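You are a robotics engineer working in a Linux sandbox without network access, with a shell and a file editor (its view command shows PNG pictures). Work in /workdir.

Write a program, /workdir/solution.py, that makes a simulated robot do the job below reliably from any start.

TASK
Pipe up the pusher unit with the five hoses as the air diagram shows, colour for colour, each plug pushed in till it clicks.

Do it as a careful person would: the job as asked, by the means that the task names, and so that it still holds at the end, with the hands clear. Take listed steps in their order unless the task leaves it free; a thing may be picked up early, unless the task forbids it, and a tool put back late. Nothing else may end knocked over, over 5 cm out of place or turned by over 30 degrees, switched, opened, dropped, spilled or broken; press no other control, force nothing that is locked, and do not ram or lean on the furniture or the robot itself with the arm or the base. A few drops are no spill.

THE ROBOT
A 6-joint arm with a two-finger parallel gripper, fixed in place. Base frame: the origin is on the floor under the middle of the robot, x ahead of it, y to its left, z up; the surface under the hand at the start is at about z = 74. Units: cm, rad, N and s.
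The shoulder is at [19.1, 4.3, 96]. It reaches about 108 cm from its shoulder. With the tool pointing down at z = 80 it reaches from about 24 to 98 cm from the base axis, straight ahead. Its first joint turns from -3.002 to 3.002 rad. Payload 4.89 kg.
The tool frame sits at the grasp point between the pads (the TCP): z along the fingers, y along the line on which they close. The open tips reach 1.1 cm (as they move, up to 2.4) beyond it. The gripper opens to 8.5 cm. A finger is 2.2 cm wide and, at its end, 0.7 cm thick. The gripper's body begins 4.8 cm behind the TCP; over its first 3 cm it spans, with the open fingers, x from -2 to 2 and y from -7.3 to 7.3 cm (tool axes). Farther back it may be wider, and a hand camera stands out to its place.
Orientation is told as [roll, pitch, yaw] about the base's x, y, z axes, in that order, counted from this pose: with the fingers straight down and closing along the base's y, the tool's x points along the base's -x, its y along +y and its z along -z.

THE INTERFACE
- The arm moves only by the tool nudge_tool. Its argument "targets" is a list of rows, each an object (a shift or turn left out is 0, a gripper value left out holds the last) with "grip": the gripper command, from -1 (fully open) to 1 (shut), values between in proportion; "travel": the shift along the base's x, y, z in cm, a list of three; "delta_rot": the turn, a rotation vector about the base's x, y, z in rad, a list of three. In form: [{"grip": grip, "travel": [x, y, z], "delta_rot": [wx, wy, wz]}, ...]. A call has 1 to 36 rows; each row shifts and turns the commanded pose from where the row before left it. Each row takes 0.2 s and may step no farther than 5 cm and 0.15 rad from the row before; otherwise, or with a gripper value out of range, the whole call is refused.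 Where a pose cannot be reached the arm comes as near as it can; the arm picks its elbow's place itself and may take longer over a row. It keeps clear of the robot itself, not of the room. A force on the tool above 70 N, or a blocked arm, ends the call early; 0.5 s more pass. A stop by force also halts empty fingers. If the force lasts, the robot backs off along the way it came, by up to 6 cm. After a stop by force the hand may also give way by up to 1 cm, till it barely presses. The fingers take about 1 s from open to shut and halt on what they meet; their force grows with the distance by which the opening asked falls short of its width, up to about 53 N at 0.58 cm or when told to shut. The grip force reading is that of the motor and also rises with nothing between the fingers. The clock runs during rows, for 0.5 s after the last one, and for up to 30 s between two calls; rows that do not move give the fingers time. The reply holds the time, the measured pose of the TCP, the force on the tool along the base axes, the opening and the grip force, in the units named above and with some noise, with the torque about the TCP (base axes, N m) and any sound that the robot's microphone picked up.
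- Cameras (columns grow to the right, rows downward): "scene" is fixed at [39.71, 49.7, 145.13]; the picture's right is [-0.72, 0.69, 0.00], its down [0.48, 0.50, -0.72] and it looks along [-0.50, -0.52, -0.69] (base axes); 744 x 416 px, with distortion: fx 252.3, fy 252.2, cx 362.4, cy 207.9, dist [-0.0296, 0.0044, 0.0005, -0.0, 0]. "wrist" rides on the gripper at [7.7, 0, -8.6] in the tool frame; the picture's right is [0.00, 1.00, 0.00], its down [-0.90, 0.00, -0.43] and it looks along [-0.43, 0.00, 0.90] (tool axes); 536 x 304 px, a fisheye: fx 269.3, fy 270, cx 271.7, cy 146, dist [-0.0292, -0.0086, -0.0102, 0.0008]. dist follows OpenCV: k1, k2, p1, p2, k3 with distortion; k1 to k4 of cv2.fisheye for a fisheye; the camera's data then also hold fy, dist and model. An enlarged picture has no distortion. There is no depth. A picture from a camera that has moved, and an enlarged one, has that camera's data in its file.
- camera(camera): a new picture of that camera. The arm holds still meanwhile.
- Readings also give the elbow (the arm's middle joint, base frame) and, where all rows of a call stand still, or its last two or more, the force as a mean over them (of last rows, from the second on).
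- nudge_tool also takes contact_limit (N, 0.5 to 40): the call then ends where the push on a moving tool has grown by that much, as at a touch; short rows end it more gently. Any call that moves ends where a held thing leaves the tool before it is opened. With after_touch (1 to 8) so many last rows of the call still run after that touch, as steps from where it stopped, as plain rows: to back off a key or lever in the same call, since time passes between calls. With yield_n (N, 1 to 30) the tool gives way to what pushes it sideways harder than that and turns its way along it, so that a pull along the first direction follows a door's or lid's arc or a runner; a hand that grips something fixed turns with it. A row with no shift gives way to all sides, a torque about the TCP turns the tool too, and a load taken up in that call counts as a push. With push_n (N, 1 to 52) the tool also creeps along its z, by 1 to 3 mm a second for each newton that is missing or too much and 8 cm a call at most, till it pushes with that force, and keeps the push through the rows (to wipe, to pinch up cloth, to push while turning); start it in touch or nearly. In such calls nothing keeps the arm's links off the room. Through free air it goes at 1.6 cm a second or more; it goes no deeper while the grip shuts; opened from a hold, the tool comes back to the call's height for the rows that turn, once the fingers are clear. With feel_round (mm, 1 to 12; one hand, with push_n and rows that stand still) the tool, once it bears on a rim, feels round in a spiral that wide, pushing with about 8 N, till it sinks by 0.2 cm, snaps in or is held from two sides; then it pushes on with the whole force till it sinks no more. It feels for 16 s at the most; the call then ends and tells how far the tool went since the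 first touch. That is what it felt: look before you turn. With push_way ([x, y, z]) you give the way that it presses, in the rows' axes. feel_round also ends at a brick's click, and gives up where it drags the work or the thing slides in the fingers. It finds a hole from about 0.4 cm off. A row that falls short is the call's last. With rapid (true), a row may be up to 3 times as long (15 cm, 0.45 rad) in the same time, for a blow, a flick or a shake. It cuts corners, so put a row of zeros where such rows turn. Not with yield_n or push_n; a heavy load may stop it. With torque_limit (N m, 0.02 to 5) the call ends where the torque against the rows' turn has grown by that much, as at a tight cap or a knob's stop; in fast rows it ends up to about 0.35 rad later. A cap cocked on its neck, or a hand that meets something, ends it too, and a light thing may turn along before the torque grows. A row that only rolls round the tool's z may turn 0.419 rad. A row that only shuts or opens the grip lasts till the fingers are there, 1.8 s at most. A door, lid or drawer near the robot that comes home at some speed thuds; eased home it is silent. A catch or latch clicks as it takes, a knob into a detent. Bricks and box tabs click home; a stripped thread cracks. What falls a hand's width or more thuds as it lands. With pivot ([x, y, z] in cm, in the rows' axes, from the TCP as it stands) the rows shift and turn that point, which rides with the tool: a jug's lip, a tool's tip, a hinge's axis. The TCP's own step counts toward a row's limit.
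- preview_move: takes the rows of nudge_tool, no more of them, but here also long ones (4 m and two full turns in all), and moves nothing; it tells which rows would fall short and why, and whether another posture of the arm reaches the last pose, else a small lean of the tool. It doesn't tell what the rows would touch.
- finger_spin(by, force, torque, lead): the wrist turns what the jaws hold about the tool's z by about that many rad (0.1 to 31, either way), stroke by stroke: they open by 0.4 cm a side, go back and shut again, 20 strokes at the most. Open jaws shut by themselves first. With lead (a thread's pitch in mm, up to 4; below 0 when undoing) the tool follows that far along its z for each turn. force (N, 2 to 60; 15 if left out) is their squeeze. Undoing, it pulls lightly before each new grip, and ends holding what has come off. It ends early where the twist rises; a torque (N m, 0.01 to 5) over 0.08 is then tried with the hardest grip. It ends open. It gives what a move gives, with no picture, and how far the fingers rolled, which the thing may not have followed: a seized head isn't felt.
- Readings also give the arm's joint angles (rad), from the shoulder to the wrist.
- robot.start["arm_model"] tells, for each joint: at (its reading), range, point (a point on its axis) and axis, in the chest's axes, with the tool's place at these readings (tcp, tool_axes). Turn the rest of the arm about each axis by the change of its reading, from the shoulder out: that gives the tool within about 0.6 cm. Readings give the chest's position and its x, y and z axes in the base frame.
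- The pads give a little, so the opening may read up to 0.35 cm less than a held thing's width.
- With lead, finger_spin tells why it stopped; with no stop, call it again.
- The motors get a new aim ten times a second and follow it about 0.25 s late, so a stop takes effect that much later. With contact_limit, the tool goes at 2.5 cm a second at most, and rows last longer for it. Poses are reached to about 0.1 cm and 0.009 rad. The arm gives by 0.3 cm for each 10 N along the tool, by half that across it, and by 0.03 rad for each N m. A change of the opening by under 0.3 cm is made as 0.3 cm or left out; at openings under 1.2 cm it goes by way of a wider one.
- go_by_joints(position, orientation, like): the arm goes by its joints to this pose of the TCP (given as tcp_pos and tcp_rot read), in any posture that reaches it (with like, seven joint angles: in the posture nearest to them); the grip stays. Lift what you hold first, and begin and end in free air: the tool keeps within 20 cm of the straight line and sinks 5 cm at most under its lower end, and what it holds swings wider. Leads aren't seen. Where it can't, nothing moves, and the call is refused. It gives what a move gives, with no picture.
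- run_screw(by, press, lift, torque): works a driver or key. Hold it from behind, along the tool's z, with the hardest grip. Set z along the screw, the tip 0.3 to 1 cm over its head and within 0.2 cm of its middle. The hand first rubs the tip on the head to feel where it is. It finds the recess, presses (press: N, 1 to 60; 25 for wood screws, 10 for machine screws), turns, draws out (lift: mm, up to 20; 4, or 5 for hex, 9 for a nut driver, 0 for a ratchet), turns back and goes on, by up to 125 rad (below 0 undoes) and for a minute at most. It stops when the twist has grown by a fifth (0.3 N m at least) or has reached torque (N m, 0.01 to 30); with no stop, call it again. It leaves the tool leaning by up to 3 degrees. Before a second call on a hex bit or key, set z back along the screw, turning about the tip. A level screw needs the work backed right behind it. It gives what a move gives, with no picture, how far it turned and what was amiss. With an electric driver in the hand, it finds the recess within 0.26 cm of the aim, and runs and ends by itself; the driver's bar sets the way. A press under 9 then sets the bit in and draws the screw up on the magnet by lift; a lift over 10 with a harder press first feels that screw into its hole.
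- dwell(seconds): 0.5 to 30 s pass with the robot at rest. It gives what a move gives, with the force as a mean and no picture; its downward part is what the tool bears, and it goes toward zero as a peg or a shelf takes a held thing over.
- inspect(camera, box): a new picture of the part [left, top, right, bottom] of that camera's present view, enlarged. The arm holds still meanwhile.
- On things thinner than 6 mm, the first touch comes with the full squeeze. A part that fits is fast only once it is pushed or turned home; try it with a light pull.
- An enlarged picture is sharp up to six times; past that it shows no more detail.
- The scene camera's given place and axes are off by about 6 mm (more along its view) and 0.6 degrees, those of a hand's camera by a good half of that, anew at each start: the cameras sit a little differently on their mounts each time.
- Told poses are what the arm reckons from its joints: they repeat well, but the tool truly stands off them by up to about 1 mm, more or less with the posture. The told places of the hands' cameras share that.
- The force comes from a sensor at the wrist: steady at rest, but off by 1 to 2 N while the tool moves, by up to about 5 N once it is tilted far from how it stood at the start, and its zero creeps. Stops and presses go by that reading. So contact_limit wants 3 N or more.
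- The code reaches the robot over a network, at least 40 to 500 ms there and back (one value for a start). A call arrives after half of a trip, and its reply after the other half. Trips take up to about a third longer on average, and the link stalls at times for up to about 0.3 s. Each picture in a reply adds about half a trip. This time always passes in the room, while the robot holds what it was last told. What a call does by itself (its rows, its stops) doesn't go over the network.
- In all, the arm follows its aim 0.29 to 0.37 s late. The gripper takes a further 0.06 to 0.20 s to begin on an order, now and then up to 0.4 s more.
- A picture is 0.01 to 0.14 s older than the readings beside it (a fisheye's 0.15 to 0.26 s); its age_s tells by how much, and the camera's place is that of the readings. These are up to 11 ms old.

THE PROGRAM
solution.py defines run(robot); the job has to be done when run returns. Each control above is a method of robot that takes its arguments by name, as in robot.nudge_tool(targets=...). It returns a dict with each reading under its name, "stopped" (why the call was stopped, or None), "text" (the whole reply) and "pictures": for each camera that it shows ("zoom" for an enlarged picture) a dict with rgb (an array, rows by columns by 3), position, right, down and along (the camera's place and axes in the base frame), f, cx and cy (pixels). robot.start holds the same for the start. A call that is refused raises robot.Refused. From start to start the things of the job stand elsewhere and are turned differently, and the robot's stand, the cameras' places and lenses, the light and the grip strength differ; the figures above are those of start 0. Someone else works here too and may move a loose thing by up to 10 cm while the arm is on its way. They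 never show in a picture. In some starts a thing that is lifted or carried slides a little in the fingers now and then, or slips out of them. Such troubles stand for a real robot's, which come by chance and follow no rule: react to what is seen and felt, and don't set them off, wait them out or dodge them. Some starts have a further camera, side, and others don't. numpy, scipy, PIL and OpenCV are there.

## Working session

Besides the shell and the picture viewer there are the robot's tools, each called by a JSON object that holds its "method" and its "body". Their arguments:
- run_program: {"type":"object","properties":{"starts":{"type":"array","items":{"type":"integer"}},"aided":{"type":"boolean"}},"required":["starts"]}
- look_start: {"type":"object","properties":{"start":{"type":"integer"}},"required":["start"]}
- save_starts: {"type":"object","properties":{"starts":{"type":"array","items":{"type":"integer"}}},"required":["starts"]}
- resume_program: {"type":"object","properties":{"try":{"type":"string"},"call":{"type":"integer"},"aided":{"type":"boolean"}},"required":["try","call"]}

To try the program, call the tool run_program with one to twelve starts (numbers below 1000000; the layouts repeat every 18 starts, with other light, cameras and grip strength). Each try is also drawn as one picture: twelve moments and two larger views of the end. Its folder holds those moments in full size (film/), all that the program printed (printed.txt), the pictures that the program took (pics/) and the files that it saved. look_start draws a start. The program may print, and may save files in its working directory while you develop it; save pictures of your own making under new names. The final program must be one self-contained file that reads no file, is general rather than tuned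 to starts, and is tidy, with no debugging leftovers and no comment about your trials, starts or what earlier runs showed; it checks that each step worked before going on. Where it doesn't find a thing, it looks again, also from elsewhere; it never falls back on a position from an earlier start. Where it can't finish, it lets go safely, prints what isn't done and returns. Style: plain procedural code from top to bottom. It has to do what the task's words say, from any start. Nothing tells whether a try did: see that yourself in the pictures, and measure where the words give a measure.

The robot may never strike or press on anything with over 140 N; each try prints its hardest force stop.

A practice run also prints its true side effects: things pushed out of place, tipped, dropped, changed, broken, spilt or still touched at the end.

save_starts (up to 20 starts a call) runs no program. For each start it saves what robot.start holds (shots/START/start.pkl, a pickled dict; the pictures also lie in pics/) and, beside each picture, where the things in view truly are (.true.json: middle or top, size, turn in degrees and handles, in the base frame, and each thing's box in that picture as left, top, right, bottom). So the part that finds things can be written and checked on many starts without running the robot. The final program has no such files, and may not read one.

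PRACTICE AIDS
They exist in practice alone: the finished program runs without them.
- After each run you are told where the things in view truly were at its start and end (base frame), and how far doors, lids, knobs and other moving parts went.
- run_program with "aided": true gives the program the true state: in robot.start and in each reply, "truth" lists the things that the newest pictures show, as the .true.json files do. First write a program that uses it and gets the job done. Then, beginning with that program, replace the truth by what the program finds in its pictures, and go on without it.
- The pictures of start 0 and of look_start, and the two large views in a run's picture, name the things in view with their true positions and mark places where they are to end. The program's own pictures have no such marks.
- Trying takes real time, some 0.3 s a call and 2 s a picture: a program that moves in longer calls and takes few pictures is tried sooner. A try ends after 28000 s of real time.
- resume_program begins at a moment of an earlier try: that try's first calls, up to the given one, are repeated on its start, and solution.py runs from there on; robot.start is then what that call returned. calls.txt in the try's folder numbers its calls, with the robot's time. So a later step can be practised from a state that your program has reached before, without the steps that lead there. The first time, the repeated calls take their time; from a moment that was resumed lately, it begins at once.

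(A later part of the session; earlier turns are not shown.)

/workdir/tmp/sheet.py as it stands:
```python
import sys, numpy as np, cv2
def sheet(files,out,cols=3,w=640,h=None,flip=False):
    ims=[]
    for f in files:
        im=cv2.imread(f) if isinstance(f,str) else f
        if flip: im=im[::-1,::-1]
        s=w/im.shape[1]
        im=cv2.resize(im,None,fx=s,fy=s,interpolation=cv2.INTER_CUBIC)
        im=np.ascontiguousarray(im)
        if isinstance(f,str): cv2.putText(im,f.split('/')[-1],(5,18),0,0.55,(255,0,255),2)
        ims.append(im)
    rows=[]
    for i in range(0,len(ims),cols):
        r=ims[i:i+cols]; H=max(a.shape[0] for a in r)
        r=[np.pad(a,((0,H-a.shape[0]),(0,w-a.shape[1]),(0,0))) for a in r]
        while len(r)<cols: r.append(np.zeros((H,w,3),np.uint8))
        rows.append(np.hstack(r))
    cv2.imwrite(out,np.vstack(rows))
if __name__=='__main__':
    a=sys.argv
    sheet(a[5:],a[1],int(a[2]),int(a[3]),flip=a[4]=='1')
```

```bash
cd /workdir; ls runs runs/012*; cat tmp/ev.sh tmp/lg.sh tmp/dv.py tmp/ed.py
```

```text
runs:
002_start1
003_start0
004_start0
005_start0
006_start0
006_start1
006_start2
006_start3
006_start4
006_start5
006_start6
006_start7
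006_start8
007_start10
007_start8
008_start0
009_start0
009_start1
009_start2
010_start1
010_start3
010_start4
010_start5
010_start6
010_start7
011_start1
012_start1
012_start10
012_start11
012_start12
012_start8
012_start9

runs/012_start1:
calls.txt
film
film.png
log.txt
pics
printed.txt
solution.py
v0002.pkl
v0004.pkl
v0006.pkl
v0008.pkl
v0010.pkl
v0012.pkl
v0014.pkl
v0016.pkl
v0018.pkl
v0020.pkl
v0022.pkl
v0024.pkl
v0026.pkl
v0028.pkl
v0030.pkl
v0032.pkl
v0036.pkl
v0042.pkl
v0047.pkl
v0048.pkl
v0071.pkl
v0073.pkl
v0075.pkl
v0079.pkl
v0086.pkl
v0088.pkl
v0090.pkl
v0092.pkl
v0103.pkl
v0105.pkl
v0107.pkl
v0110.pkl
v0121.pkl
v0123.pkl
v0125.pkl
v0129.pkl
v0141.pkl
v0146.pkl
v0147.pkl
v0166.pkl
v0168.pkl
v0170.pkl
v0172.pkl
v0174.pkl
v0178.pkl
v0184.pkl
v0189.pkl
v0190.pkl
v0210.pkl
v0212.pkl
v0214.pkl
v0218.pkl
v0224.pkl
v0229.pkl
v0230.pkl
v0251.pkl
v0253.pkl
v0255.pkl
v0257.pkl
v0259.pkl
v0263.pkl
v0269.pkl
v0274.pkl
v0275.pkl
v0299.pkl
v0301.pkl
v0312.pkl
v0314.pkl
v0316.pkl
v0320.pkl
v0333.pkl
v0339.pkl
v0341.pkl
v0343.pkl
v0345.pkl
v0356.pkl
v0358.pkl
v0360.pkl
v0364.pkl
v0370.pkl
v0375.pkl
v0376.pkl
v0395.pkl
v0397.pkl
v0399.pkl
v0401.pkl
v0403.pkl
v0407.pkl
v0413.pkl
v0420.pkl
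v0421.pkl
v0444.pkl
v0446.pkl
v0448.pkl
v0452.pkl
v0458.pkl
v0463.pkl
v0464.pkl
v0488.pkl
v0490.pkl
v0492.pkl
v0494.pkl
v0496.pkl
v0500.pkl
v0506.pkl
v0511.pkl
v0512.pkl
v0530.pkl
v0532.pkl
v0534.pkl
v0538.pkl
v0544.pkl
v0551.pkl
v0552.pkl
v0575.pkl
v0577.pkl
v0579.pkl
v0581.pkl
v0583.pkl
v0585.pkl

runs/012_start10:
calls.txt
film
film.png
log.txt
pics
printed.txt
solution.py
v0002.pkl
v0004.pkl
v0006.pkl
v0008.pkl
v0010.pkl
v0012.pkl
v0014.pkl
v0016.pkl
v0018.pkl
v0020.pkl
v0022.pkl
v0024.pkl
v0026.pkl
v0028.pkl
v0030.pkl
v0032.pkl
v0036.pkl
v0042.pkl
v0047.pkl
v0048.pkl
v0071.pkl
v0073.pkl
v0075.pkl
v0079.pkl
v0085.pkl
v0090.pkl
v0091.pkl
v0114.pkl
v0116.pkl
v0118.pkl
v0120.pkl
v0122.pkl
v0126.pkl
v0132.pkl
v0139.pkl
v0140.pkl
v0160.pkl
v0162.pkl
v0164.pkl
v0168.pkl
v0174.pkl
v0179.pkl
v0181.pkl
v0183.pkl
v0187.pkl
v0193.pkl
v0200.pkl
v0201.pkl
v0223.pkl
v0225.pkl
v0227.pkl
v0229.pkl
v0231.pkl
v0235.pkl
v0241.pkl
v0248.pkl
v0249.pkl
v0269.pkl
v0271.pkl
v0273.pkl
v0277.pkl
v0289.pkl
v0294.pkl
v0295.pkl
v0314.pkl
v0316.pkl
v0318.pkl
v0320.pkl
v0322.pkl
v0326.pkl
v0332.pkl
v0337.pkl
v0338.pkl
v0359.pkl
v0361.pkl
v0363.pkl
v0367.pkl
v0373.pkl
v0378.pkl
v0379.pkl
v0402.pkl
v0404.pkl
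v0406.pkl
v0408.pkl
v0410.pkl
v0414.pkl
v0420.pkl
v0425.pkl
v0426.pkl
v0447.pkl
v0449.pkl
v0451.pkl
v0455.pkl
v0461.pkl
v0466.pkl
v0467.pkl
v0492.pkl
v0494.pkl
v0496.pkl
v0498.pkl
v0500.pkl
v0502.pkl

runs/012_start11:
calls.txt
film
film.png
log.txt
pics
printed.txt
solution.py
v0002.pkl
v0004.pkl
v0006.pkl
v0008.pkl
v0010.pkl
v0012.pkl
v0014.pkl
v0016.pkl
v0018.pkl
v0020.pkl
v0022.pkl
v0024.pkl
v0026.pkl
v0028.pkl
v0030.pkl
v0032.pkl
v0034.pkl
v0036.pkl
v0038.pkl
v0042.pkl
v0048.pkl
v0053.pkl
v0054.pkl
v0078.pkl
v0080.pkl
v0082.pkl
v0086.pkl
v0092.pkl
v0097.pkl
v0098.pkl
v0122.pkl
v0124.pkl
v0126.pkl
v0128.pkl
v0130.pkl
v0134.pkl
v0140.pkl
v0145.pkl
v0146.pkl
v0164.pkl
v0166.pkl
v0168.pkl
v0170.pkl
v0172.pkl
v0176.pkl
v0182.pkl
v0187.pkl
v0188.pkl
v0208.pkl
v0210.pkl
v0212.pkl
v0214.pkl
v0216.pkl
v0220.pkl
v0226.pkl
v0231.pkl
v0232.pkl
v0255.pkl
v0257.pkl
v0259.pkl
v0263.pkl
v0269.pkl
v0274.pkl
v0275.pkl
v0297.pkl
v0299.pkl
v0301.pkl
v0303.pkl
v0305.pkl
v0309.pkl
v0315.pkl
v0322.pkl
v0323.pkl
v0344.pkl
v0346.pkl
v0348.pkl
v0352.pkl
v0358.pkl
v0363.pkl
v0364.pkl
v0384.pkl
v0386.pkl
v0388.pkl
v0390.pkl
v0392.pkl
v0396.pkl
v0402.pkl
v0407.pkl
v0408.pkl
v0426.pkl
v0428.pkl
v0430.pkl
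v0434.pkl
v0440.pkl
v0445.pkl
v0446.pkl
v0466.pkl
v0468.pkl
v0470.pkl
v0472.pkl
v0474.pkl
v0476.pkl

runs/012_start12:
calls.txt
film
film.png
log.txt
pics
printed.txt
solution.py
v0002.pkl
v0004.pkl
v0006.pkl
v0008.pkl
v0010.pkl
v0012.pkl
v0014.pkl
v0016.pkl
v0018.pkl
v0020.pkl
v0022.pkl
v0024.pkl
v0026.pkl
v0028.pkl
v0030.pkl
v0032.pkl
v0036.pkl
v0042.pkl
v0047.pkl
v0048.pkl
v0070.pkl
v0072.pkl
v0074.pkl
v0078.pkl
v0090.pkl
v0095.pkl
v0096.pkl
v0118.pkl
v0120.pkl
v0122.pkl
v0124.pkl
v0126.pkl
v0130.pkl
v0136.pkl
v0141.pkl
v0142.pkl
v0164.pkl
v0166.pkl
v0168.pkl
v0172.pkl
v0184.pkl
v0189.pkl
v0195.pkl
v0197.pkl
v0199.pkl
v0203.pkl
v0209.pkl
v0214.pkl
v0215.pkl
v0237.pkl
v0239.pkl
v0241.pkl
v0243.pkl
v0245.pkl
v0249.pkl
v0255.pkl
v0260.pkl
v0261.pkl
v0284.pkl
v0286.pkl
v0288.pkl
v0292.pkl
v0298.pkl
v0305.pkl
v0306.pkl
v0330.pkl
v0332.pkl
v0334.pkl
v0336.pkl
v0338.pkl
v0342.pkl
v0348.pkl
v0353.pkl
v0354.pkl
v0375.pkl
v0377.pkl
v0379.pkl
v0383.pkl
v0395.pkl
v0400.pkl
v0401.pkl
v0424.pkl
v0426.pkl
v0428.pkl
v0430.pkl
v0432.pkl
v0436.pkl
v0442.pkl
v0447.pkl
v0448.pkl
v0468.pkl
v0470.pkl
v0472.pkl
v0476.pkl
v0482.pkl
v0487.pkl
v0488.pkl
v0509.pkl
v0511.pkl
v0513.pkl
v0515.pkl
v0517.pkl
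v0519.pkl

runs/012_start8:
calls.txt
film
film.png
log.txt
pics
printed.txt
solution.py
v0002.pkl
v0004.pkl
v0006.pkl
v0008.pkl
v0010.pkl
v0012.pkl
v0014.pkl
v0016.pkl
v0018.pkl
v0020.pkl
v0022.pkl
v0024.pkl
v0026.pkl
v0028.pkl
v0030.pkl
v0032.pkl
v0036.pkl
v0042.pkl
v0047.pkl
v0048.pkl
v0069.pkl
v0071.pkl
v0073.pkl
v0077.pkl
v0083.pkl
v0088.pkl
v0089.pkl
v0115.pkl
v0117.pkl
v0119.pkl
v0121.pkl
v0123.pkl
v0127.pkl
v0133.pkl
v0138.pkl
v0139.pkl
v0157.pkl
v0159.pkl
v0161.pkl
v0165.pkl
v0172.pkl
v0174.pkl
v0176.pkl
v0178.pkl
v0189.pkl
v0191.pkl
v0193.pkl
v0197.pkl
v0209.pkl
v0214.pkl
v0215.pkl
v0233.pkl
v0235.pkl
v0237.pkl
v0239.pkl
v0241.pkl
v0245.pkl
v0251.pkl
v0256.pkl
v0257.pkl
v0277.pkl
v0279.pkl
v0281.pkl
v0283.pkl
v0294.pkl
v0296.pkl
v0298.pkl
v0300.pkl
v0311.pkl
v0313.pkl
v0315.pkl
v0319.pkl
v0325.pkl
v0330.pkl
v0331.pkl
v0352.pkl
v0354.pkl
v0356.pkl
v0358.pkl
v0360.pkl
v0364.pkl
v0371.pkl
v0378.pkl
v0379.pkl
v0401.pkl
v0403.pkl
v0405.pkl
v0407.pkl
v0418.pkl
v0420.pkl
v0422.pkl
v0432.pkl
v0443.pkl
v0445.pkl
v0447.pkl
v0451.pkl
v0458.pkl
v0463.pkl
v0464.pkl
v0485.pkl
v0487.pkl
v0489.pkl
v0491.pkl
v0493.pkl
v0495.pkl
v0497.pkl
v0508.pkl
v0510.pkl
v0512.pkl
v0514.pkl
v0516.pkl
v0520.pkl
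v0526.pkl
v0533.pkl
v0534.pkl
v0554.pkl
v0556.pkl
v0558.pkl
v0571.pkl
v0574.pkl
v0576.pkl
v0578.pkl
v0591.pkl
v0594.pkl
v0596.pkl
v0607.pkl
v0609.pkl
v0611.pkl
v0616.pkl
v0623.pkl
v0628.pkl
v0629.pkl
v0655.pkl
v0657.pkl
v0659.pkl
v0661.pkl
v0663.pkl
v0665.pkl

runs/012_start9:
calls.txt
film
film.png
log.txt
pics
printed.txt
solution.py
v0002.pkl
v0004.pkl
v0006.pkl
v0008.pkl
v0010.pkl
v0012.pkl
v0014.pkl
v0016.pkl
v0018.pkl
v0020.pkl
v0022.pkl
v0024.pkl
v0026.pkl
v0028.pkl
v0030.pkl
v0032.pkl
v0036.pkl
v0042.pkl
v0047.pkl
v0048.pkl
v0068.pkl
v0070.pkl
v0072.pkl
v0076.pkl
v0088.pkl
v0093.pkl
v0094.pkl
v0115.pkl
v0117.pkl
v0119.pkl
v0121.pkl
v0123.pkl
v0127.pkl
v0133.pkl
v0138.pkl
v0139.pkl
v0161.pkl
v0163.pkl
v0165.pkl
v0169.pkl
v0181.pkl
v0186.pkl
v0187.pkl
v0205.pkl
v0207.pkl
v0209.pkl
v0211.pkl
v0213.pkl
v0217.pkl
v0223.pkl
v0228.pkl
v0229.pkl
v0250.pkl
v0252.pkl
v0254.pkl
v0258.pkl
v0264.pkl
v0269.pkl
v0270.pkl
v0287.pkl
v0289.pkl
v0291.pkl
v0293.pkl
v0295.pkl
v0299.pkl
v0305.pkl
v0310.pkl
v0311.pkl
v0338.pkl
v0340.pkl
v0342.pkl
v0346.pkl
v0352.pkl
v0357.pkl
v0358.pkl
v0378.pkl
v0380.pkl
v0382.pkl
v0384.pkl
v0386.pkl
v0390.pkl
v0397.pkl
v0404.pkl
v0405.pkl
v0428.pkl
v0430.pkl
v0432.pkl
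v0434.pkl
v0436.pkl
v0438.pkl
v0440.pkl
v0442.pkl
v0444.pkl
v0446.pkl
v0448.pkl
v0450.pkl
v0452.pkl
v0454.pkl
v0456.pkl
v0458.pkl
v0469.pkl
v0471.pkl
v0473.pkl
v0477.pkl
v0483.pkl
v0488.pkl
v0489.pkl
v0507.pkl
v0509.pkl
v0511.pkl
v0513.pkl
v0515.pkl
v0517.pkl
#!/bin/bash
# events: tmp/ev.sh RUNNO
for d in /workdir/runs/$1_start*; do echo "== $(basename $d)"; grep -aE 'SETBACK|SHIFT|AFRESH|PRESS|slid|END|left the|Traceback' $d/log.txt | cut -c1-${2:-110}; done
#!/bin/bash
# brief log: tmp/lg.sh RUN
grep -E 'NEXT|SETBACK|SHIFT|AFRESH|  short|END|stopped|free end|close ' /workdir/runs/$1/log.txt | cut -c1-${2:-200}
import sys,pickle,glob,os,cv2,numpy as np,types
sys.path.insert(0,'/workdir/tmp')
from sheet import sheet
np.set_printoptions(precision=3,suppress=True,linewidth=170)
S=types.ModuleType('S')
exec(compile(''.join(open(f).read() for f in sorted(glob.glob('/workdir/src/[a-e]_*.py'))),'S','exec'),S.__dict__)
def raw(f):
    d=pickle.load(open(f,'rb')); d['pic']['rgb']=cv2.imdecode(d['png'],1); return d
def view(f,dist=25,frame=None,mount=None):
    d=raw(f); S.state.update(frame=d['frame'] if frame is None else frame,mount=d['mount'] if mount is None else mount)
    v=S.make_view(d['pic'],dist); v['hand']=d['hand']; v['truth']=d['truth']; return v
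def files(run): return sorted(glob.glob(f'/workdir/runs/{run}/v*.pkl'))
def show(fs,cols=4,w=380,out='/workdir/tmp/s.png'):
    ims=[]
    for f in fs:
        im=np.ascontiguousarray(raw(f)['pic']['rgb'][::-1,::-1,::-1]); cv2.putText(im,os.path.basename(f)[1:5],(5,25),0,0.9,(255,0,255),2); ims.append(im)
    sheet(ims,out,cols,w)
if __name__=='__main__':
    run=sys.argv[1]; lo,hi=int(sys.argv[2]),int(sys.argv[3])
    show([f for f in files(run) if lo<=int(f[-8:-4])<=hi],int(sys.argv[4]) if len(sys.argv)>4 else 4,int(sys.argv[5]) if len(sys.argv)>5 else 380)
def sub(path, old, new, count=1):
    path='/workdir/src/'+path
    s=open(path).read(); assert old in s, (path, old); open(path,'w').write(s.replace(old,new,count))
def cut(path, start, end, new):
    path='/workdir/src/'+path
    s=open(path).read(); i=s.index(start); j=s.index(end,i) if end else len(s); open(path,'w').write(s[:i]+new+s[j:])
```

```bash
cd /workdir && tmp/ev.sh 012 130; grep -aE -A3 -B2 'AFRESH' runs/012_start{1,8,12,9,10}/log.txt | grep -aE 'AFRESH|held|grasp' | cut -c9-190
```

```text
== 012_start1
[83 118s] SETBACK the fingers do not get down beside the red plug
[92 131s] SHIFT red [-12.186, 13.231, 2.55, 0.0, 0.0, -1.774] to [-21.443, 6.05, 3.0, 0.0, 0.0, -1.133]
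[110 163s] SHIFT red [-25.899, 7.333, 2.55, 0.0, 0.0, -0.623] to [-21.759, 12.521, 3.0, 0.0, 0.0, -0.912]
[134 203s] AFRESH [-19.172, 15.364, 0.74, 0.0, 0.0, 2.051] 0.446
[141 212s] slid? [0.615, -0.009, -1.781, 0.264, 0.011, 0.0] 0.016
[301 430s] SHIFT yellow [-13.568, -17.463, 2.55, 0.0, 0.0, -1.437] to [-15.522, -21.199, 3.0, 0.0, 0.0, -1.007]
[326 472s] AFRESH [-15.471, -5.511, 0.74, 0.0, 0.0, 1.537] 0.293
[333 481s] slid? [0.692, 0.006, -1.857, 0.268, -0.008, 0.0] 0.028
[333 481s] SETBACK the yellow plug does not lie properly in the fingers
[345 500s] SHIFT yellow [-16.625, -12.756, 2.55, 0.0, 0.0, -1.343] to [-18.925, -15.565, 3.0, 0.0, 0.0, -1.106]
[585 824s] END 10 setbacks 6
== 012_start10
[175 279s]    stopped: stopped in row 2: the held thing left the tool; the commanded pose is 
[175 282s] SETBACK the blue hose was stopped on its way
[282 450s] AFRESH [-15.863, -22.265, 0.74, 0.0, 0.0, -1.644] 0.367
[289 460s] slid? [0.158, -0.066, -1.894, 0.01, 0.007, -0.004] 0.939
[502 788s] END 10 setbacks 1
== 012_start11
[476 622s] END 10 setbacks 0
== 012_start12
[83 139s] AFRESH [-8.185, 19.796, 0.74, 0.0, 0.0, 1.316] 0.504
[177 286s] AFRESH [-12.923, 39.264, 0.74, 0.0, 0.0, 1.44] 0.182
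[184 297s] slid? [-0.046, 0.055, -1.877, -0.189, -0.013, 0.002] 0.969
[189 306s] SETBACK the blue plug has slid too far in the fingers
[388 621s] AFRESH [-22.599, -2.993, 0.74, 0.0, 0.0, 1.973] 0.45
[447 716s] slid? [0.393, 0.073, -1.848, 0.165, -0.09, 0.002] 0.924
[519 820s] END 10 setbacks 1
== 012_start8
[169 235s] SETBACK the fingers do not get down beside the yellow plug
[178 249s] SHIFT yellow [-16.715, -21.212, 2.55, 0.0, 0.0, 1.41] to [-19.565, -18.011, 3.0, 0.0, 0.0, 1.148]
[202 290s] AFRESH [-19.533, -29.789, 0.74, 0.0, 0.0, -1.749] 0.463
[209 299s] slid? [0.669, -0.034, -1.801, -0.01, -0.009, 0.0] 0.167
[283 400s] SHIFT green [-24.438, -0.443, 2.55, 0.0, 0.0, 0.121] to [-18.38, -12.131, 3.0, 0.0, 0.0, 0.846]
[300 429s] SHIFT green [-22.798, -11.658, 2.55, 0.0, 0.0, 1.035] to [-19.539, -14.952, 3.0, 0.0, 0.0, 1.251]
[407 582s] SHIFT black [-24.475, 19.824, 2.55, 0.0, 0.0, 0.135] to [-18.427, 8.325, 3.0, 0.0, 0.0, 0.847]
[432 612s] SHIFT black [-23.399, 9.343, 2.55, 0.0, 0.0, 0.915] to [-19.312, 5.147, 3.0, 0.0, 0.0, 1.187]
[497 710s] SHIFT red [-8.545, 8.321, 2.55, 0.0, 0.0, -1.343] to [-15.759, 5.399, 3.0, 0.0, 0.0, -1.343]
[571 810s] SETBACK the red plug has been moved
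[591 833s] SETBACK the red plug has been moved
[596 844s] SHIFT red [-24.361, 4.878, 2.55, 0.0, 0.0, 0.146] to [-18.868, -6.964, 3.0, 0.0, 0.0, 0.871]
[665 938s] END 10 setbacks 11
== 012_start9
[81 120s] AFRESH [-5.996, -1.396, 0.74, 0.0, 0.0, 1.082] 0.506
[88 130s] slid? [0.512, 0.02, -1.791, -0.002, 0.093, 0.002] 0.97
[174 249s] AFRESH [-16.988, -17.423, 0.74, 0.0, 0.0, -1.721] 0.592
[181 258s] slid? [0.157, 0.076, -1.77, 0.037, 0.002, -0.002] 0.954
[430 594s] SETBACK there is no room for the hand at the black hose
[434 602s] SETBACK there is no room for the hand at the black hose
[438 608s] SETBACK there is no room for the hand at the black hose
[442 616s] SETBACK there is no room for the hand at the black hose
[450 630s] SETBACK there is no room for the hand at the black hose
[458 645s] SHIFT black [-8.276, 8.403, 2.55, 0.0, 0.0, 1.68] to [-16.743, 13.249, 3.0, 0.0, 0.0, 0.967]
[517 729s] END 10 setbacks 6
_start1/log.txt-[133 202s] grasp [-23.898, 15.777, 2.55, 0.0, 0.0, 2.051] short 0.437 expected [0.403, -0.056, -2.246, -0.061, -0.001, 0.001]
_start1/log.txt:[134 203s] AFRESH [-19.172, 15.364, 0.74, 0.0, 0.0, 2.051] 0.446
_start1/log.txt-[141 212s] held [1.558, -0.064, -1.741, 0.197, -0.015, -0.009] 0.524 expected [0.376, 0.0, -1.796, 0.0, -0.003, -0.0]
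_start1/log.txt-[146 222s] held [1.57, 0.055, -1.76, -0.002, 0.0, -0.011] 0.661 expected [1.558, -0.064, -1.741, 0.0, -0.015, -0.009]
_start1/log.txt-[325 470s] grasp [-17.384, -2.895, 2.55, 0.0, 0.0, 1.537] short 0.387 expected [0.424, -0.001, -2.196, 0.339, -0.002, -0.005]
_start1/log.txt:[326 472s] AFRESH [-15.471, -5.511, 0.74, 0.0, 0.0, 1.537] 0.293
_start1/log.txt-[333 481s] held [1.575, 0.005, -1.861, 0.264, 0.01, -0.0] 0.176 expected [0.502, 0.0, -1.875, 0.0, -0.003, 0.0]
_start8/log.txt-[201 288s] grasp [-21.422, -28.992, 2.55, 0.0, 0.0, -1.749] short 0.431 expected [0.457, -0.016, -2.24, -0.135, -0.002, 0.002]
_start8/log.txt:[202 290s] AFRESH [-19.533, -29.789, 0.74, 0.0, 0.0, -1.749] 0.463
_start8/log.txt-[209 299s] held [1.303, 0.025, -1.755, 0.008, -0.005, 0.001] 0.889 expected [0.495, 0.0, -1.811, 0.0, -0.001, 0.0]
_start8/log.txt-[214 307s] held [1.359, 0.023, -1.754, 0.029, 0.0, -0.005] 1.0 expected [1.303, 0.025, -1.755, 0.0, -0.005, 0.001]
_start12/log.txt-[82 137s] grasp [-11.202, 20.116, 2.55, 0.0, 0.0, 1.316] short 0.461 expected [0.476, -0.023, -2.272, 0.073, 0.002, -0.002]
_start12/log.txt:[83 139s] AFRESH [-8.185, 19.796, 0.74, 0.0, 0.0, 1.316] 0.504
_start12/log.txt-[90 149s] held [0.466, 0.068, -1.815, -0.228, -0.006, -0.001] 1.0 expected [0.375, -0.0, -1.802, -0.0, 0.002, 0.0]
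_start12/log.txt-[95 158s] held [0.431, 0.071, -1.806, -0.201, -0.006, -0.0] 0.815 expected [0.466, 0.068, -1.815, -0.0, -0.006, -0.001]
_start12/log.txt-[176 284s] grasp [-15.956, 39.208, 2.55, 0.0, 0.0, 1.44] short 0.421 expected [0.398, 0.006, -2.231, -0.491, -0.0, 0.0]
_start12/log.txt:[177 286s] AFRESH [-12.923, 39.264, 0.74, 0.0, 0.0, 1.44] 0.182
_start12/log.txt-[184 297s] held [-0.029, 0.056, -1.903, -0.199, -0.015, 0.002] 0.969 expected [0.397, -0.0, -1.821, 0.0, -0.0, 0.0]
_start12/log.txt-[387 620s] grasp [-23.527, -3.878, 2.55, 0.0, 0.0, 1.973] short 0.421 expected [0.441, -0.009, -2.231, -0.04, -0.0, -0.005]
_start12/log.txt:[388 621s] AFRESH [-22.599, -2.993, 0.74, 0.0, 0.0, 1.973] 0.45
_start12/log.txt-[395 631s] held [0.461, 0.037, -1.756, -0.007, 0.006, 0.0] 1.0 expected [0.447, 0.0, -1.771, -0.0, -0.0, -0.0]
_start12/log.txt-[400 640s] held [0.476, 0.102, -1.708, 0.005, -0.039, 0.002] 0.949 expected [0.461, 0.037, -1.756, -0.0, 0.006, 0.0]
_start9/log.txt-[80 119s] grasp [-7.269, 0.47, 2.55, 0.0, 0.0, 1.082] short 0.533 expected [0.456, 0.034, -2.342, 0.214, -0.002, -0.001]
_start9/log.txt:[81 120s] AFRESH [-5.996, -1.396, 0.74, 0.0, 0.0, 1.082] 0.506
_start9/log.txt-[88 130s] held [0.465, 0.021, -1.74, 0.003, 0.098, 0.003] 1.0 expected [0.435, 0.0, -1.814, -0.0, 0.003, 0.0]
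_start9/log.txt-[93 137s] held [0.63, 0.032, -1.729, -0.025, 0.083, 0.007] 0.879 expected [0.465, 0.021, -1.74, 0.0, 0.098, 0.003]
_start9/log.txt-[173 247s] grasp [-19.886, -16.529, 2.55, 0.0, 0.0, -1.721] short 0.573 expected [0.39, -0.007, -2.385, 0.126, 0.005, -0.0]
_start9/log.txt:[174 249s] AFRESH [-16.988, -17.423, 0.74, 0.0, 0.0, -1.721] 0.592
_start9/log.txt-[181 258s] held [0.126, 0.077, -1.731, 0.017, 0.006, -0.002] 0.969 expected [0.455, -0.0, -1.772, 0.0, -0.004, 0.0]
_start9/log.txt-[186 266s] held [0.132, 0.009, -1.742, 0.015, -0.008, -0.003] 0.955 expected [0.126, 0.077, -1.731, 0.0, 0.006, -0.002]
_start10/log.txt-[281 449s] grasp [-18.822, -21.598, 2.55, 0.0, 0.0, -1.644] short 0.414 expected [0.474, 0.029, -2.223, 0.237, -0.002, -0.002]
_start10/log.txt:[282 450s] AFRESH [-15.863, -22.265, 0.74, 0.0, 0.0, -1.644] 0.367
_start10/log.txt-[289 460s] held [0.195, -0.067, -1.94, 0.202, 0.002, -0.004] 0.953 expected [0.444, 0.0, -1.913, 0.0, -0.002, -0.0]
_start10/log.txt-[294 470s] held [0.152, 0.043, -1.919, 0.027, -0.002, -0.006] 0.954 expected [0.195, -0.067, -1.94, 0.0, 0.002, -0.004]
```

```bash
cd /workdir && grep -aE 'edge|NEXT|SETBACK|SHIFT|free end|close |third' runs/012_start8/log.txt | sed -n '14,60p' | cut -c1-210; python3 tmp/dv.py 012_start8 277 316 5 300
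```

```text
[161 224s] close yellow [-17.64, -32.49, 0.59, 0.34, -0.06, -1.65] clutter [0.83, 0.85] [0.0, 0.0] [[-1.14, -8.86, 4.43], [-17.76, -32.56, 0.73]]
[165 230s] third [-17.733, -32.513, 0.866, 0.417, 0.008, -1.639] 0.845 [0.8539999723434448] [0.7239999771118164]
[169 235s] SETBACK the fingers do not get down beside the yellow plug
[172 241s]   free end [([-17.7, -32.4, 0.0, -1.6], np.float64(1.02)), ([-38.8, -18.7, 1.2, -2.5], np.float64(0.36)), ([-3.5, -7.9, 0.4, -3.3], np.float64(0.32))] trace [-17.6, -33.6] 1.0 [[-1.14, -8.86, 4.43], 
[172 241s] NEXT yellow port 9 side -1 tries 1
[176 246s] close yellow [-17.7, -32.5, 0.79, 0.39, -0.04, -1.65] clutter [0.82, 0.86] [0.0, 0.0] [[-1.14, -8.86, 4.43], [-17.76, -32.56, 0.73]]
[178 249s] SHIFT yellow [-16.715, -21.212, 2.55, 0.0, 0.0, 1.41] to [-19.565, -18.011, 3.0, 0.0, 0.0, 1.148]
[189 271s]   free end [([-21.6, -29.3, -0.1, -1.8], np.float64(1.24))] trace [-21.5, -30.4] 1.0 [[-1.14, -8.86, 4.43], [-21.57, -29.44, 0.73]]
[189 271s] NEXT yellow port 9 side -1 tries 0
[193 276s] close yellow [-21.49, -29.43, 0.74, -0.2, 0.01, -1.74] clutter [0.42, 0.41] [0.0, 0.0] [[-1.14, -8.86, 4.43], [-21.57, -29.44, 0.73]]
[197 283s] third [-21.501, -29.435, 0.793, -0.135, -0.011, -1.749] 0.965 [0.9940000176429749] [0.8730000257492065]
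[237 336s] NEXT green port 5 side 1 tries 0
[241 346s] close green [-16.71, -1.07, 0.59, -0.09, 0.01, 1.45] clutter [0.0, 0.0] [0.0, 0.0] [[-16.81, -1.17, 0.63], [-23.7, -33.81, 0.63]]
[245 352s] third [-16.798, -1.093, 0.898, -0.037, 0.028, 1.456] 0.851 [0.9459999799728394] [0.8320000171661377]
[277 391s]   free end [([-31.0, -2.9, 1.0, -3.1], np.float64(1.01))] trace [-34.3, -3.9] 0.87 [[-1.1, 1.61, 4.43], [-31.31, -1.48, -6.17]]
[277 391s] NEXT green port 8 side -1 tries 0
[281 397s] close green [-31.28, -1.48, -6.19, -0.01, 0.92, -3.02] clutter [0.0, 0.0] [0.0, 0.0] [[-1.1, 1.61, 4.43], [-31.31, -1.48, -6.17]]
[283 400s] SHIFT green [-24.438, -0.443, 2.55, 0.0, 0.0, 0.121] to [-18.38, -12.131, 3.0, 0.0, 0.0, 0.846]
[294 421s]   free end [([-26.5, -16.7, 0.5, -2.2], np.float64(1.25))] trace [-26.8, -17.5] 0.94 [[-1.1, 1.61, 4.43], [-26.48, -16.69, -0.67]]
[294 421s] NEXT green port 8 side -1 tries 0
[298 426s] close green [-26.42, -16.71, -0.54, 0.15, 0.32, -2.19] clutter [0.0, 0.19] [0.0, 0.0] [[-1.1, 1.61, 4.43], [-26.48, -16.69, -0.67]]
[300 429s] SHIFT green [-22.798, -11.658, 2.55, 0.0, 0.0, 1.035] to [-19.539, -14.952, 3.0, 0.0, 0.0, 1.251]
[311 450s]   free end [([-22.2, -19.9, 0.1, -1.9], np.float64(1.2))] trace [-22.8, -20.5] 0.94 [[-1.1, 1.61, 4.43], [-22.17, -19.89, 0.73]]
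[311 450s] NEXT green port 8 side -1 tries 0
[315 456s] close green [-22.17, -19.86, 0.75, 0.2, -0.01, -1.9] clutter [0.0, 0.0] [0.0, 0.0] [[-1.1, 1.61, 4.43], [-22.17, -19.89, 0.73]]
[319 463s] third [-22.201, -19.865, 0.835, 0.124, 0.006, -1.891] 0.982 [0.953000009059906] [0.8420000076293945]
[356 509s] NEXT black port 1 side 1 tries 0
[360 519s] close black [-16.69, 39.2, 0.73, 0.24, 0.06, 1.77] clutter [0.0, 0.0] [0.0, 0.0] [[-16.68, 39.14, 0.63], [-9.93, 6.38, 0.63]]
[364 526s] third [-16.707, 39.207, 0.785, 0.08, 0.017, 1.777] 0.888 [0.9129999876022339] [0.8790000081062317]
[401 574s]   free end [([-31.1, 17.3, 1.1, -3.1], np.float64(0.96))] trace [-34.0, 15.8] 0.84 [[-1.18, 22.12, 4.43], [-31.31, 18.68, -6.27]]
[401 574s] NEXT black port 3 side -1 tries 0
[405 580s] close black [-31.28, 18.7, -6.39, -0.16, 0.92, -3.01] clutter [0.0, 0.0] [0.0, 0.0] [[-1.18, 22.12, 4.43], [-31.31, 18.68, -6.27]]
[407 582s] SHIFT black [-24.475, 19.824, 2.55, 0.0, 0.0, 0.135] to [-18.427, 8.325, 3.0, 0.0, 0.0, 0.847]
[418 603s]   free end [([-27.6, 4.9, 0.6, -2.3], np.float64(1.23))] trace [-28.1, 3.9] 0.91 [[-1.18, 22.12, 4.43], [-27.54, 4.81, -1.67]]
[418 603s] NEXT black port 3 side -1 tries 0
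[422 609s] close black [-27.51, 4.86, -1.58, 0.12, 0.48, -2.31] clutter [0.0, 0.0] [0.0, 0.0] [[-1.18, 22.12, 4.43], [-27.54, 4.81, -1.67]]
[432 612s] SHIFT black [-23.399, 9.343, 2.55, 0.0, 0.0, 0.915] to [-19.312, 5.147, 3.0, 0.0, 0.0, 1.187]
[443 634s]   free end [([-22.3, 0.2, 0.2, -1.9], np.float64(1.19))] trace [-22.3, -0.4] 0.94 [[-1.18, 22.12, 4.43], [-22.32, 0.26, 0.73]]
[443 634s] NEXT black port 3 side -1 tries 0
[447 639s] close black [-22.25, 0.3, 0.72, 0.21, -0.01, -1.91] clutter [0.0, 0.0] [0.0, 0.0] [[-1.18, 22.12, 4.43], [-22.32, 0.26, 0.73]]
[451 646s] third [-22.283, 0.281, 0.797, 0.155, 0.01, -1.91] 0.845 [0.5879999995231628] [0.8619999885559082]
[489 693s] NEXT red port 4 side 1 tries 0
[495 705s] NEXT red port 4 side 1 tries 1
[497 710s] SHIFT red [-8.545, 8.321, 2.55, 0.0, 0.0, -1.343] to [-15.759, 5.399, 3.0, 0.0, 0.0, -1.343]
[512 738s] NEXT red port 4 side 1 tries 0
[516 746s] close red [-17.97, 13.17, 0.79, 0.12, -0.01, 1.95] clutter [0.0, 0.0] [0.0, 0.0] [[-18.04, 13.12, 0.73], [-1.66, -16.0, 0.73]]
[520 753s] third [-17.992, 13.177, 0.855, 0.073, -0.02, 1.95] 0.985 [0.9129999876022339] [0.8809999823570251]
```

View /workdir/tmp/s.png

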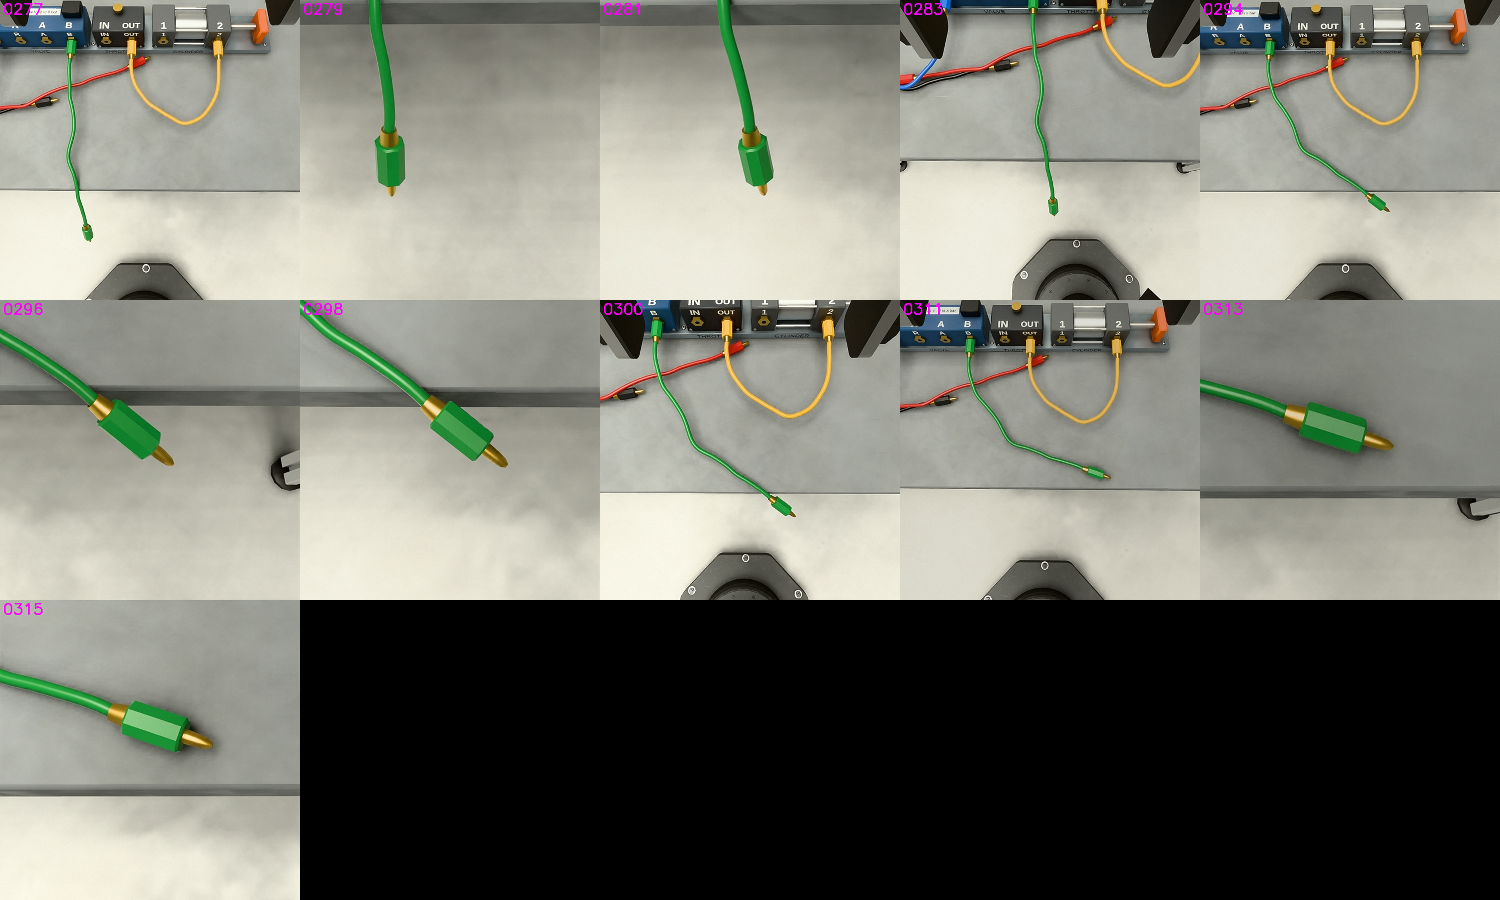

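```bash
cd /workdir && for d in runs/009* runs/010* runs/012*; do grep -aE -A2 ' close ' $d/log.txt | grep -aE ' close |third|SHIFT' | python3 -c "
import sys,re,ast
L=sys.stdin.read().splitlines()
for i,l in enumerate(L):
    m=re.search(r'close (\w+) (\[.*?\])',l)
    if m:
        p=ast.literal_eval(m.group(2))
        if p[4]>0.3: print('$d'[5:],m.group(1),p,'->',L[i+1][:130].split(']',1)[1][:7], re.findall(r'\[(0\.\d\d)\d*\]',L[i+1]) if i+1<len(L) else '')
"; done; python3 tmp/dv.py 012_start9 428 471 6 250
```

```text
009_start0 blue [-28.715, 30.49, -1.227, 0.042, 0.38, 2.377] ->  third  ['0.87']
009_start1 red [-29.44, 10.416, -0.564, 0.117, 0.323, 2.441] ->  third  ['0.90']
009_start1 red [-29.433, 10.405, -0.541, 0.12, 0.317, 2.442] ->  third  ['0.88']
009_start1 red [-29.458, 10.437, -0.515, -0.094, 0.314, 2.442] ->  SHIFT  []
010_start1 red [-29.44, 10.43, -0.6, -0.14, 0.39, 2.44] ->  third  ['0.87', '0.92']
010_start1 red [-29.42, 10.44, -0.73, -0.09, 0.39, 2.44] ->  third  ['0.86', '0.92']
010_start1 red [-29.39, 10.44, -0.82, -0.14, 0.38, 2.44] ->  third  ['0.82', '0.87']
010_start1 red [-30.9, 6.59, -1.92, -0.06, 0.63, 2.62] ->  third  ['0.88', '0.92']
010_start1 red [-30.9, 6.59, -1.98, -0.07, 0.63, 2.62] ->  third  ['0.88', '0.92']
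010_start1 red [-30.91, 6.58, -1.99, -0.06, 0.63, 2.62] ->  third  ['0.89', '0.92']
010_start5 blue [-25.24, 34.4, -1.19, -0.01, 0.38, 2.14] ->  SHIFT  []
012_start1 red [-29.41, 10.41, -0.73, -0.13, 0.38, 2.44] ->  SHIFT  []
012_start8 green [-31.28, -1.48, -6.19, -0.01, 0.92, -3.02] ->  SHIFT  []
012_start8 green [-26.42, -16.71, -0.54, 0.15, 0.32, -2.19] ->  SHIFT  []
012_start8 black [-31.28, 18.7, -6.39, -0.16, 0.92, -3.01] ->  SHIFT  []
012_start8 black [-27.51, 4.86, -1.58, 0.12, 0.48, -2.31] ->  SHIFT  []
012_start8 red [-30.9, 4.74, -6.5, 0.07, 0.89, -3.06] ->  third  ['0.10', '0.76']
012_start8 red [-30.91, 4.72, -6.4, 0.07, 0.89, -3.06] ->  third  ['0.16', '0.76']
012_start8 red [-28.32, -8.71, -2.83, 0.08, 0.57, -2.42] ->  third  ['0.86', '0.95']
```

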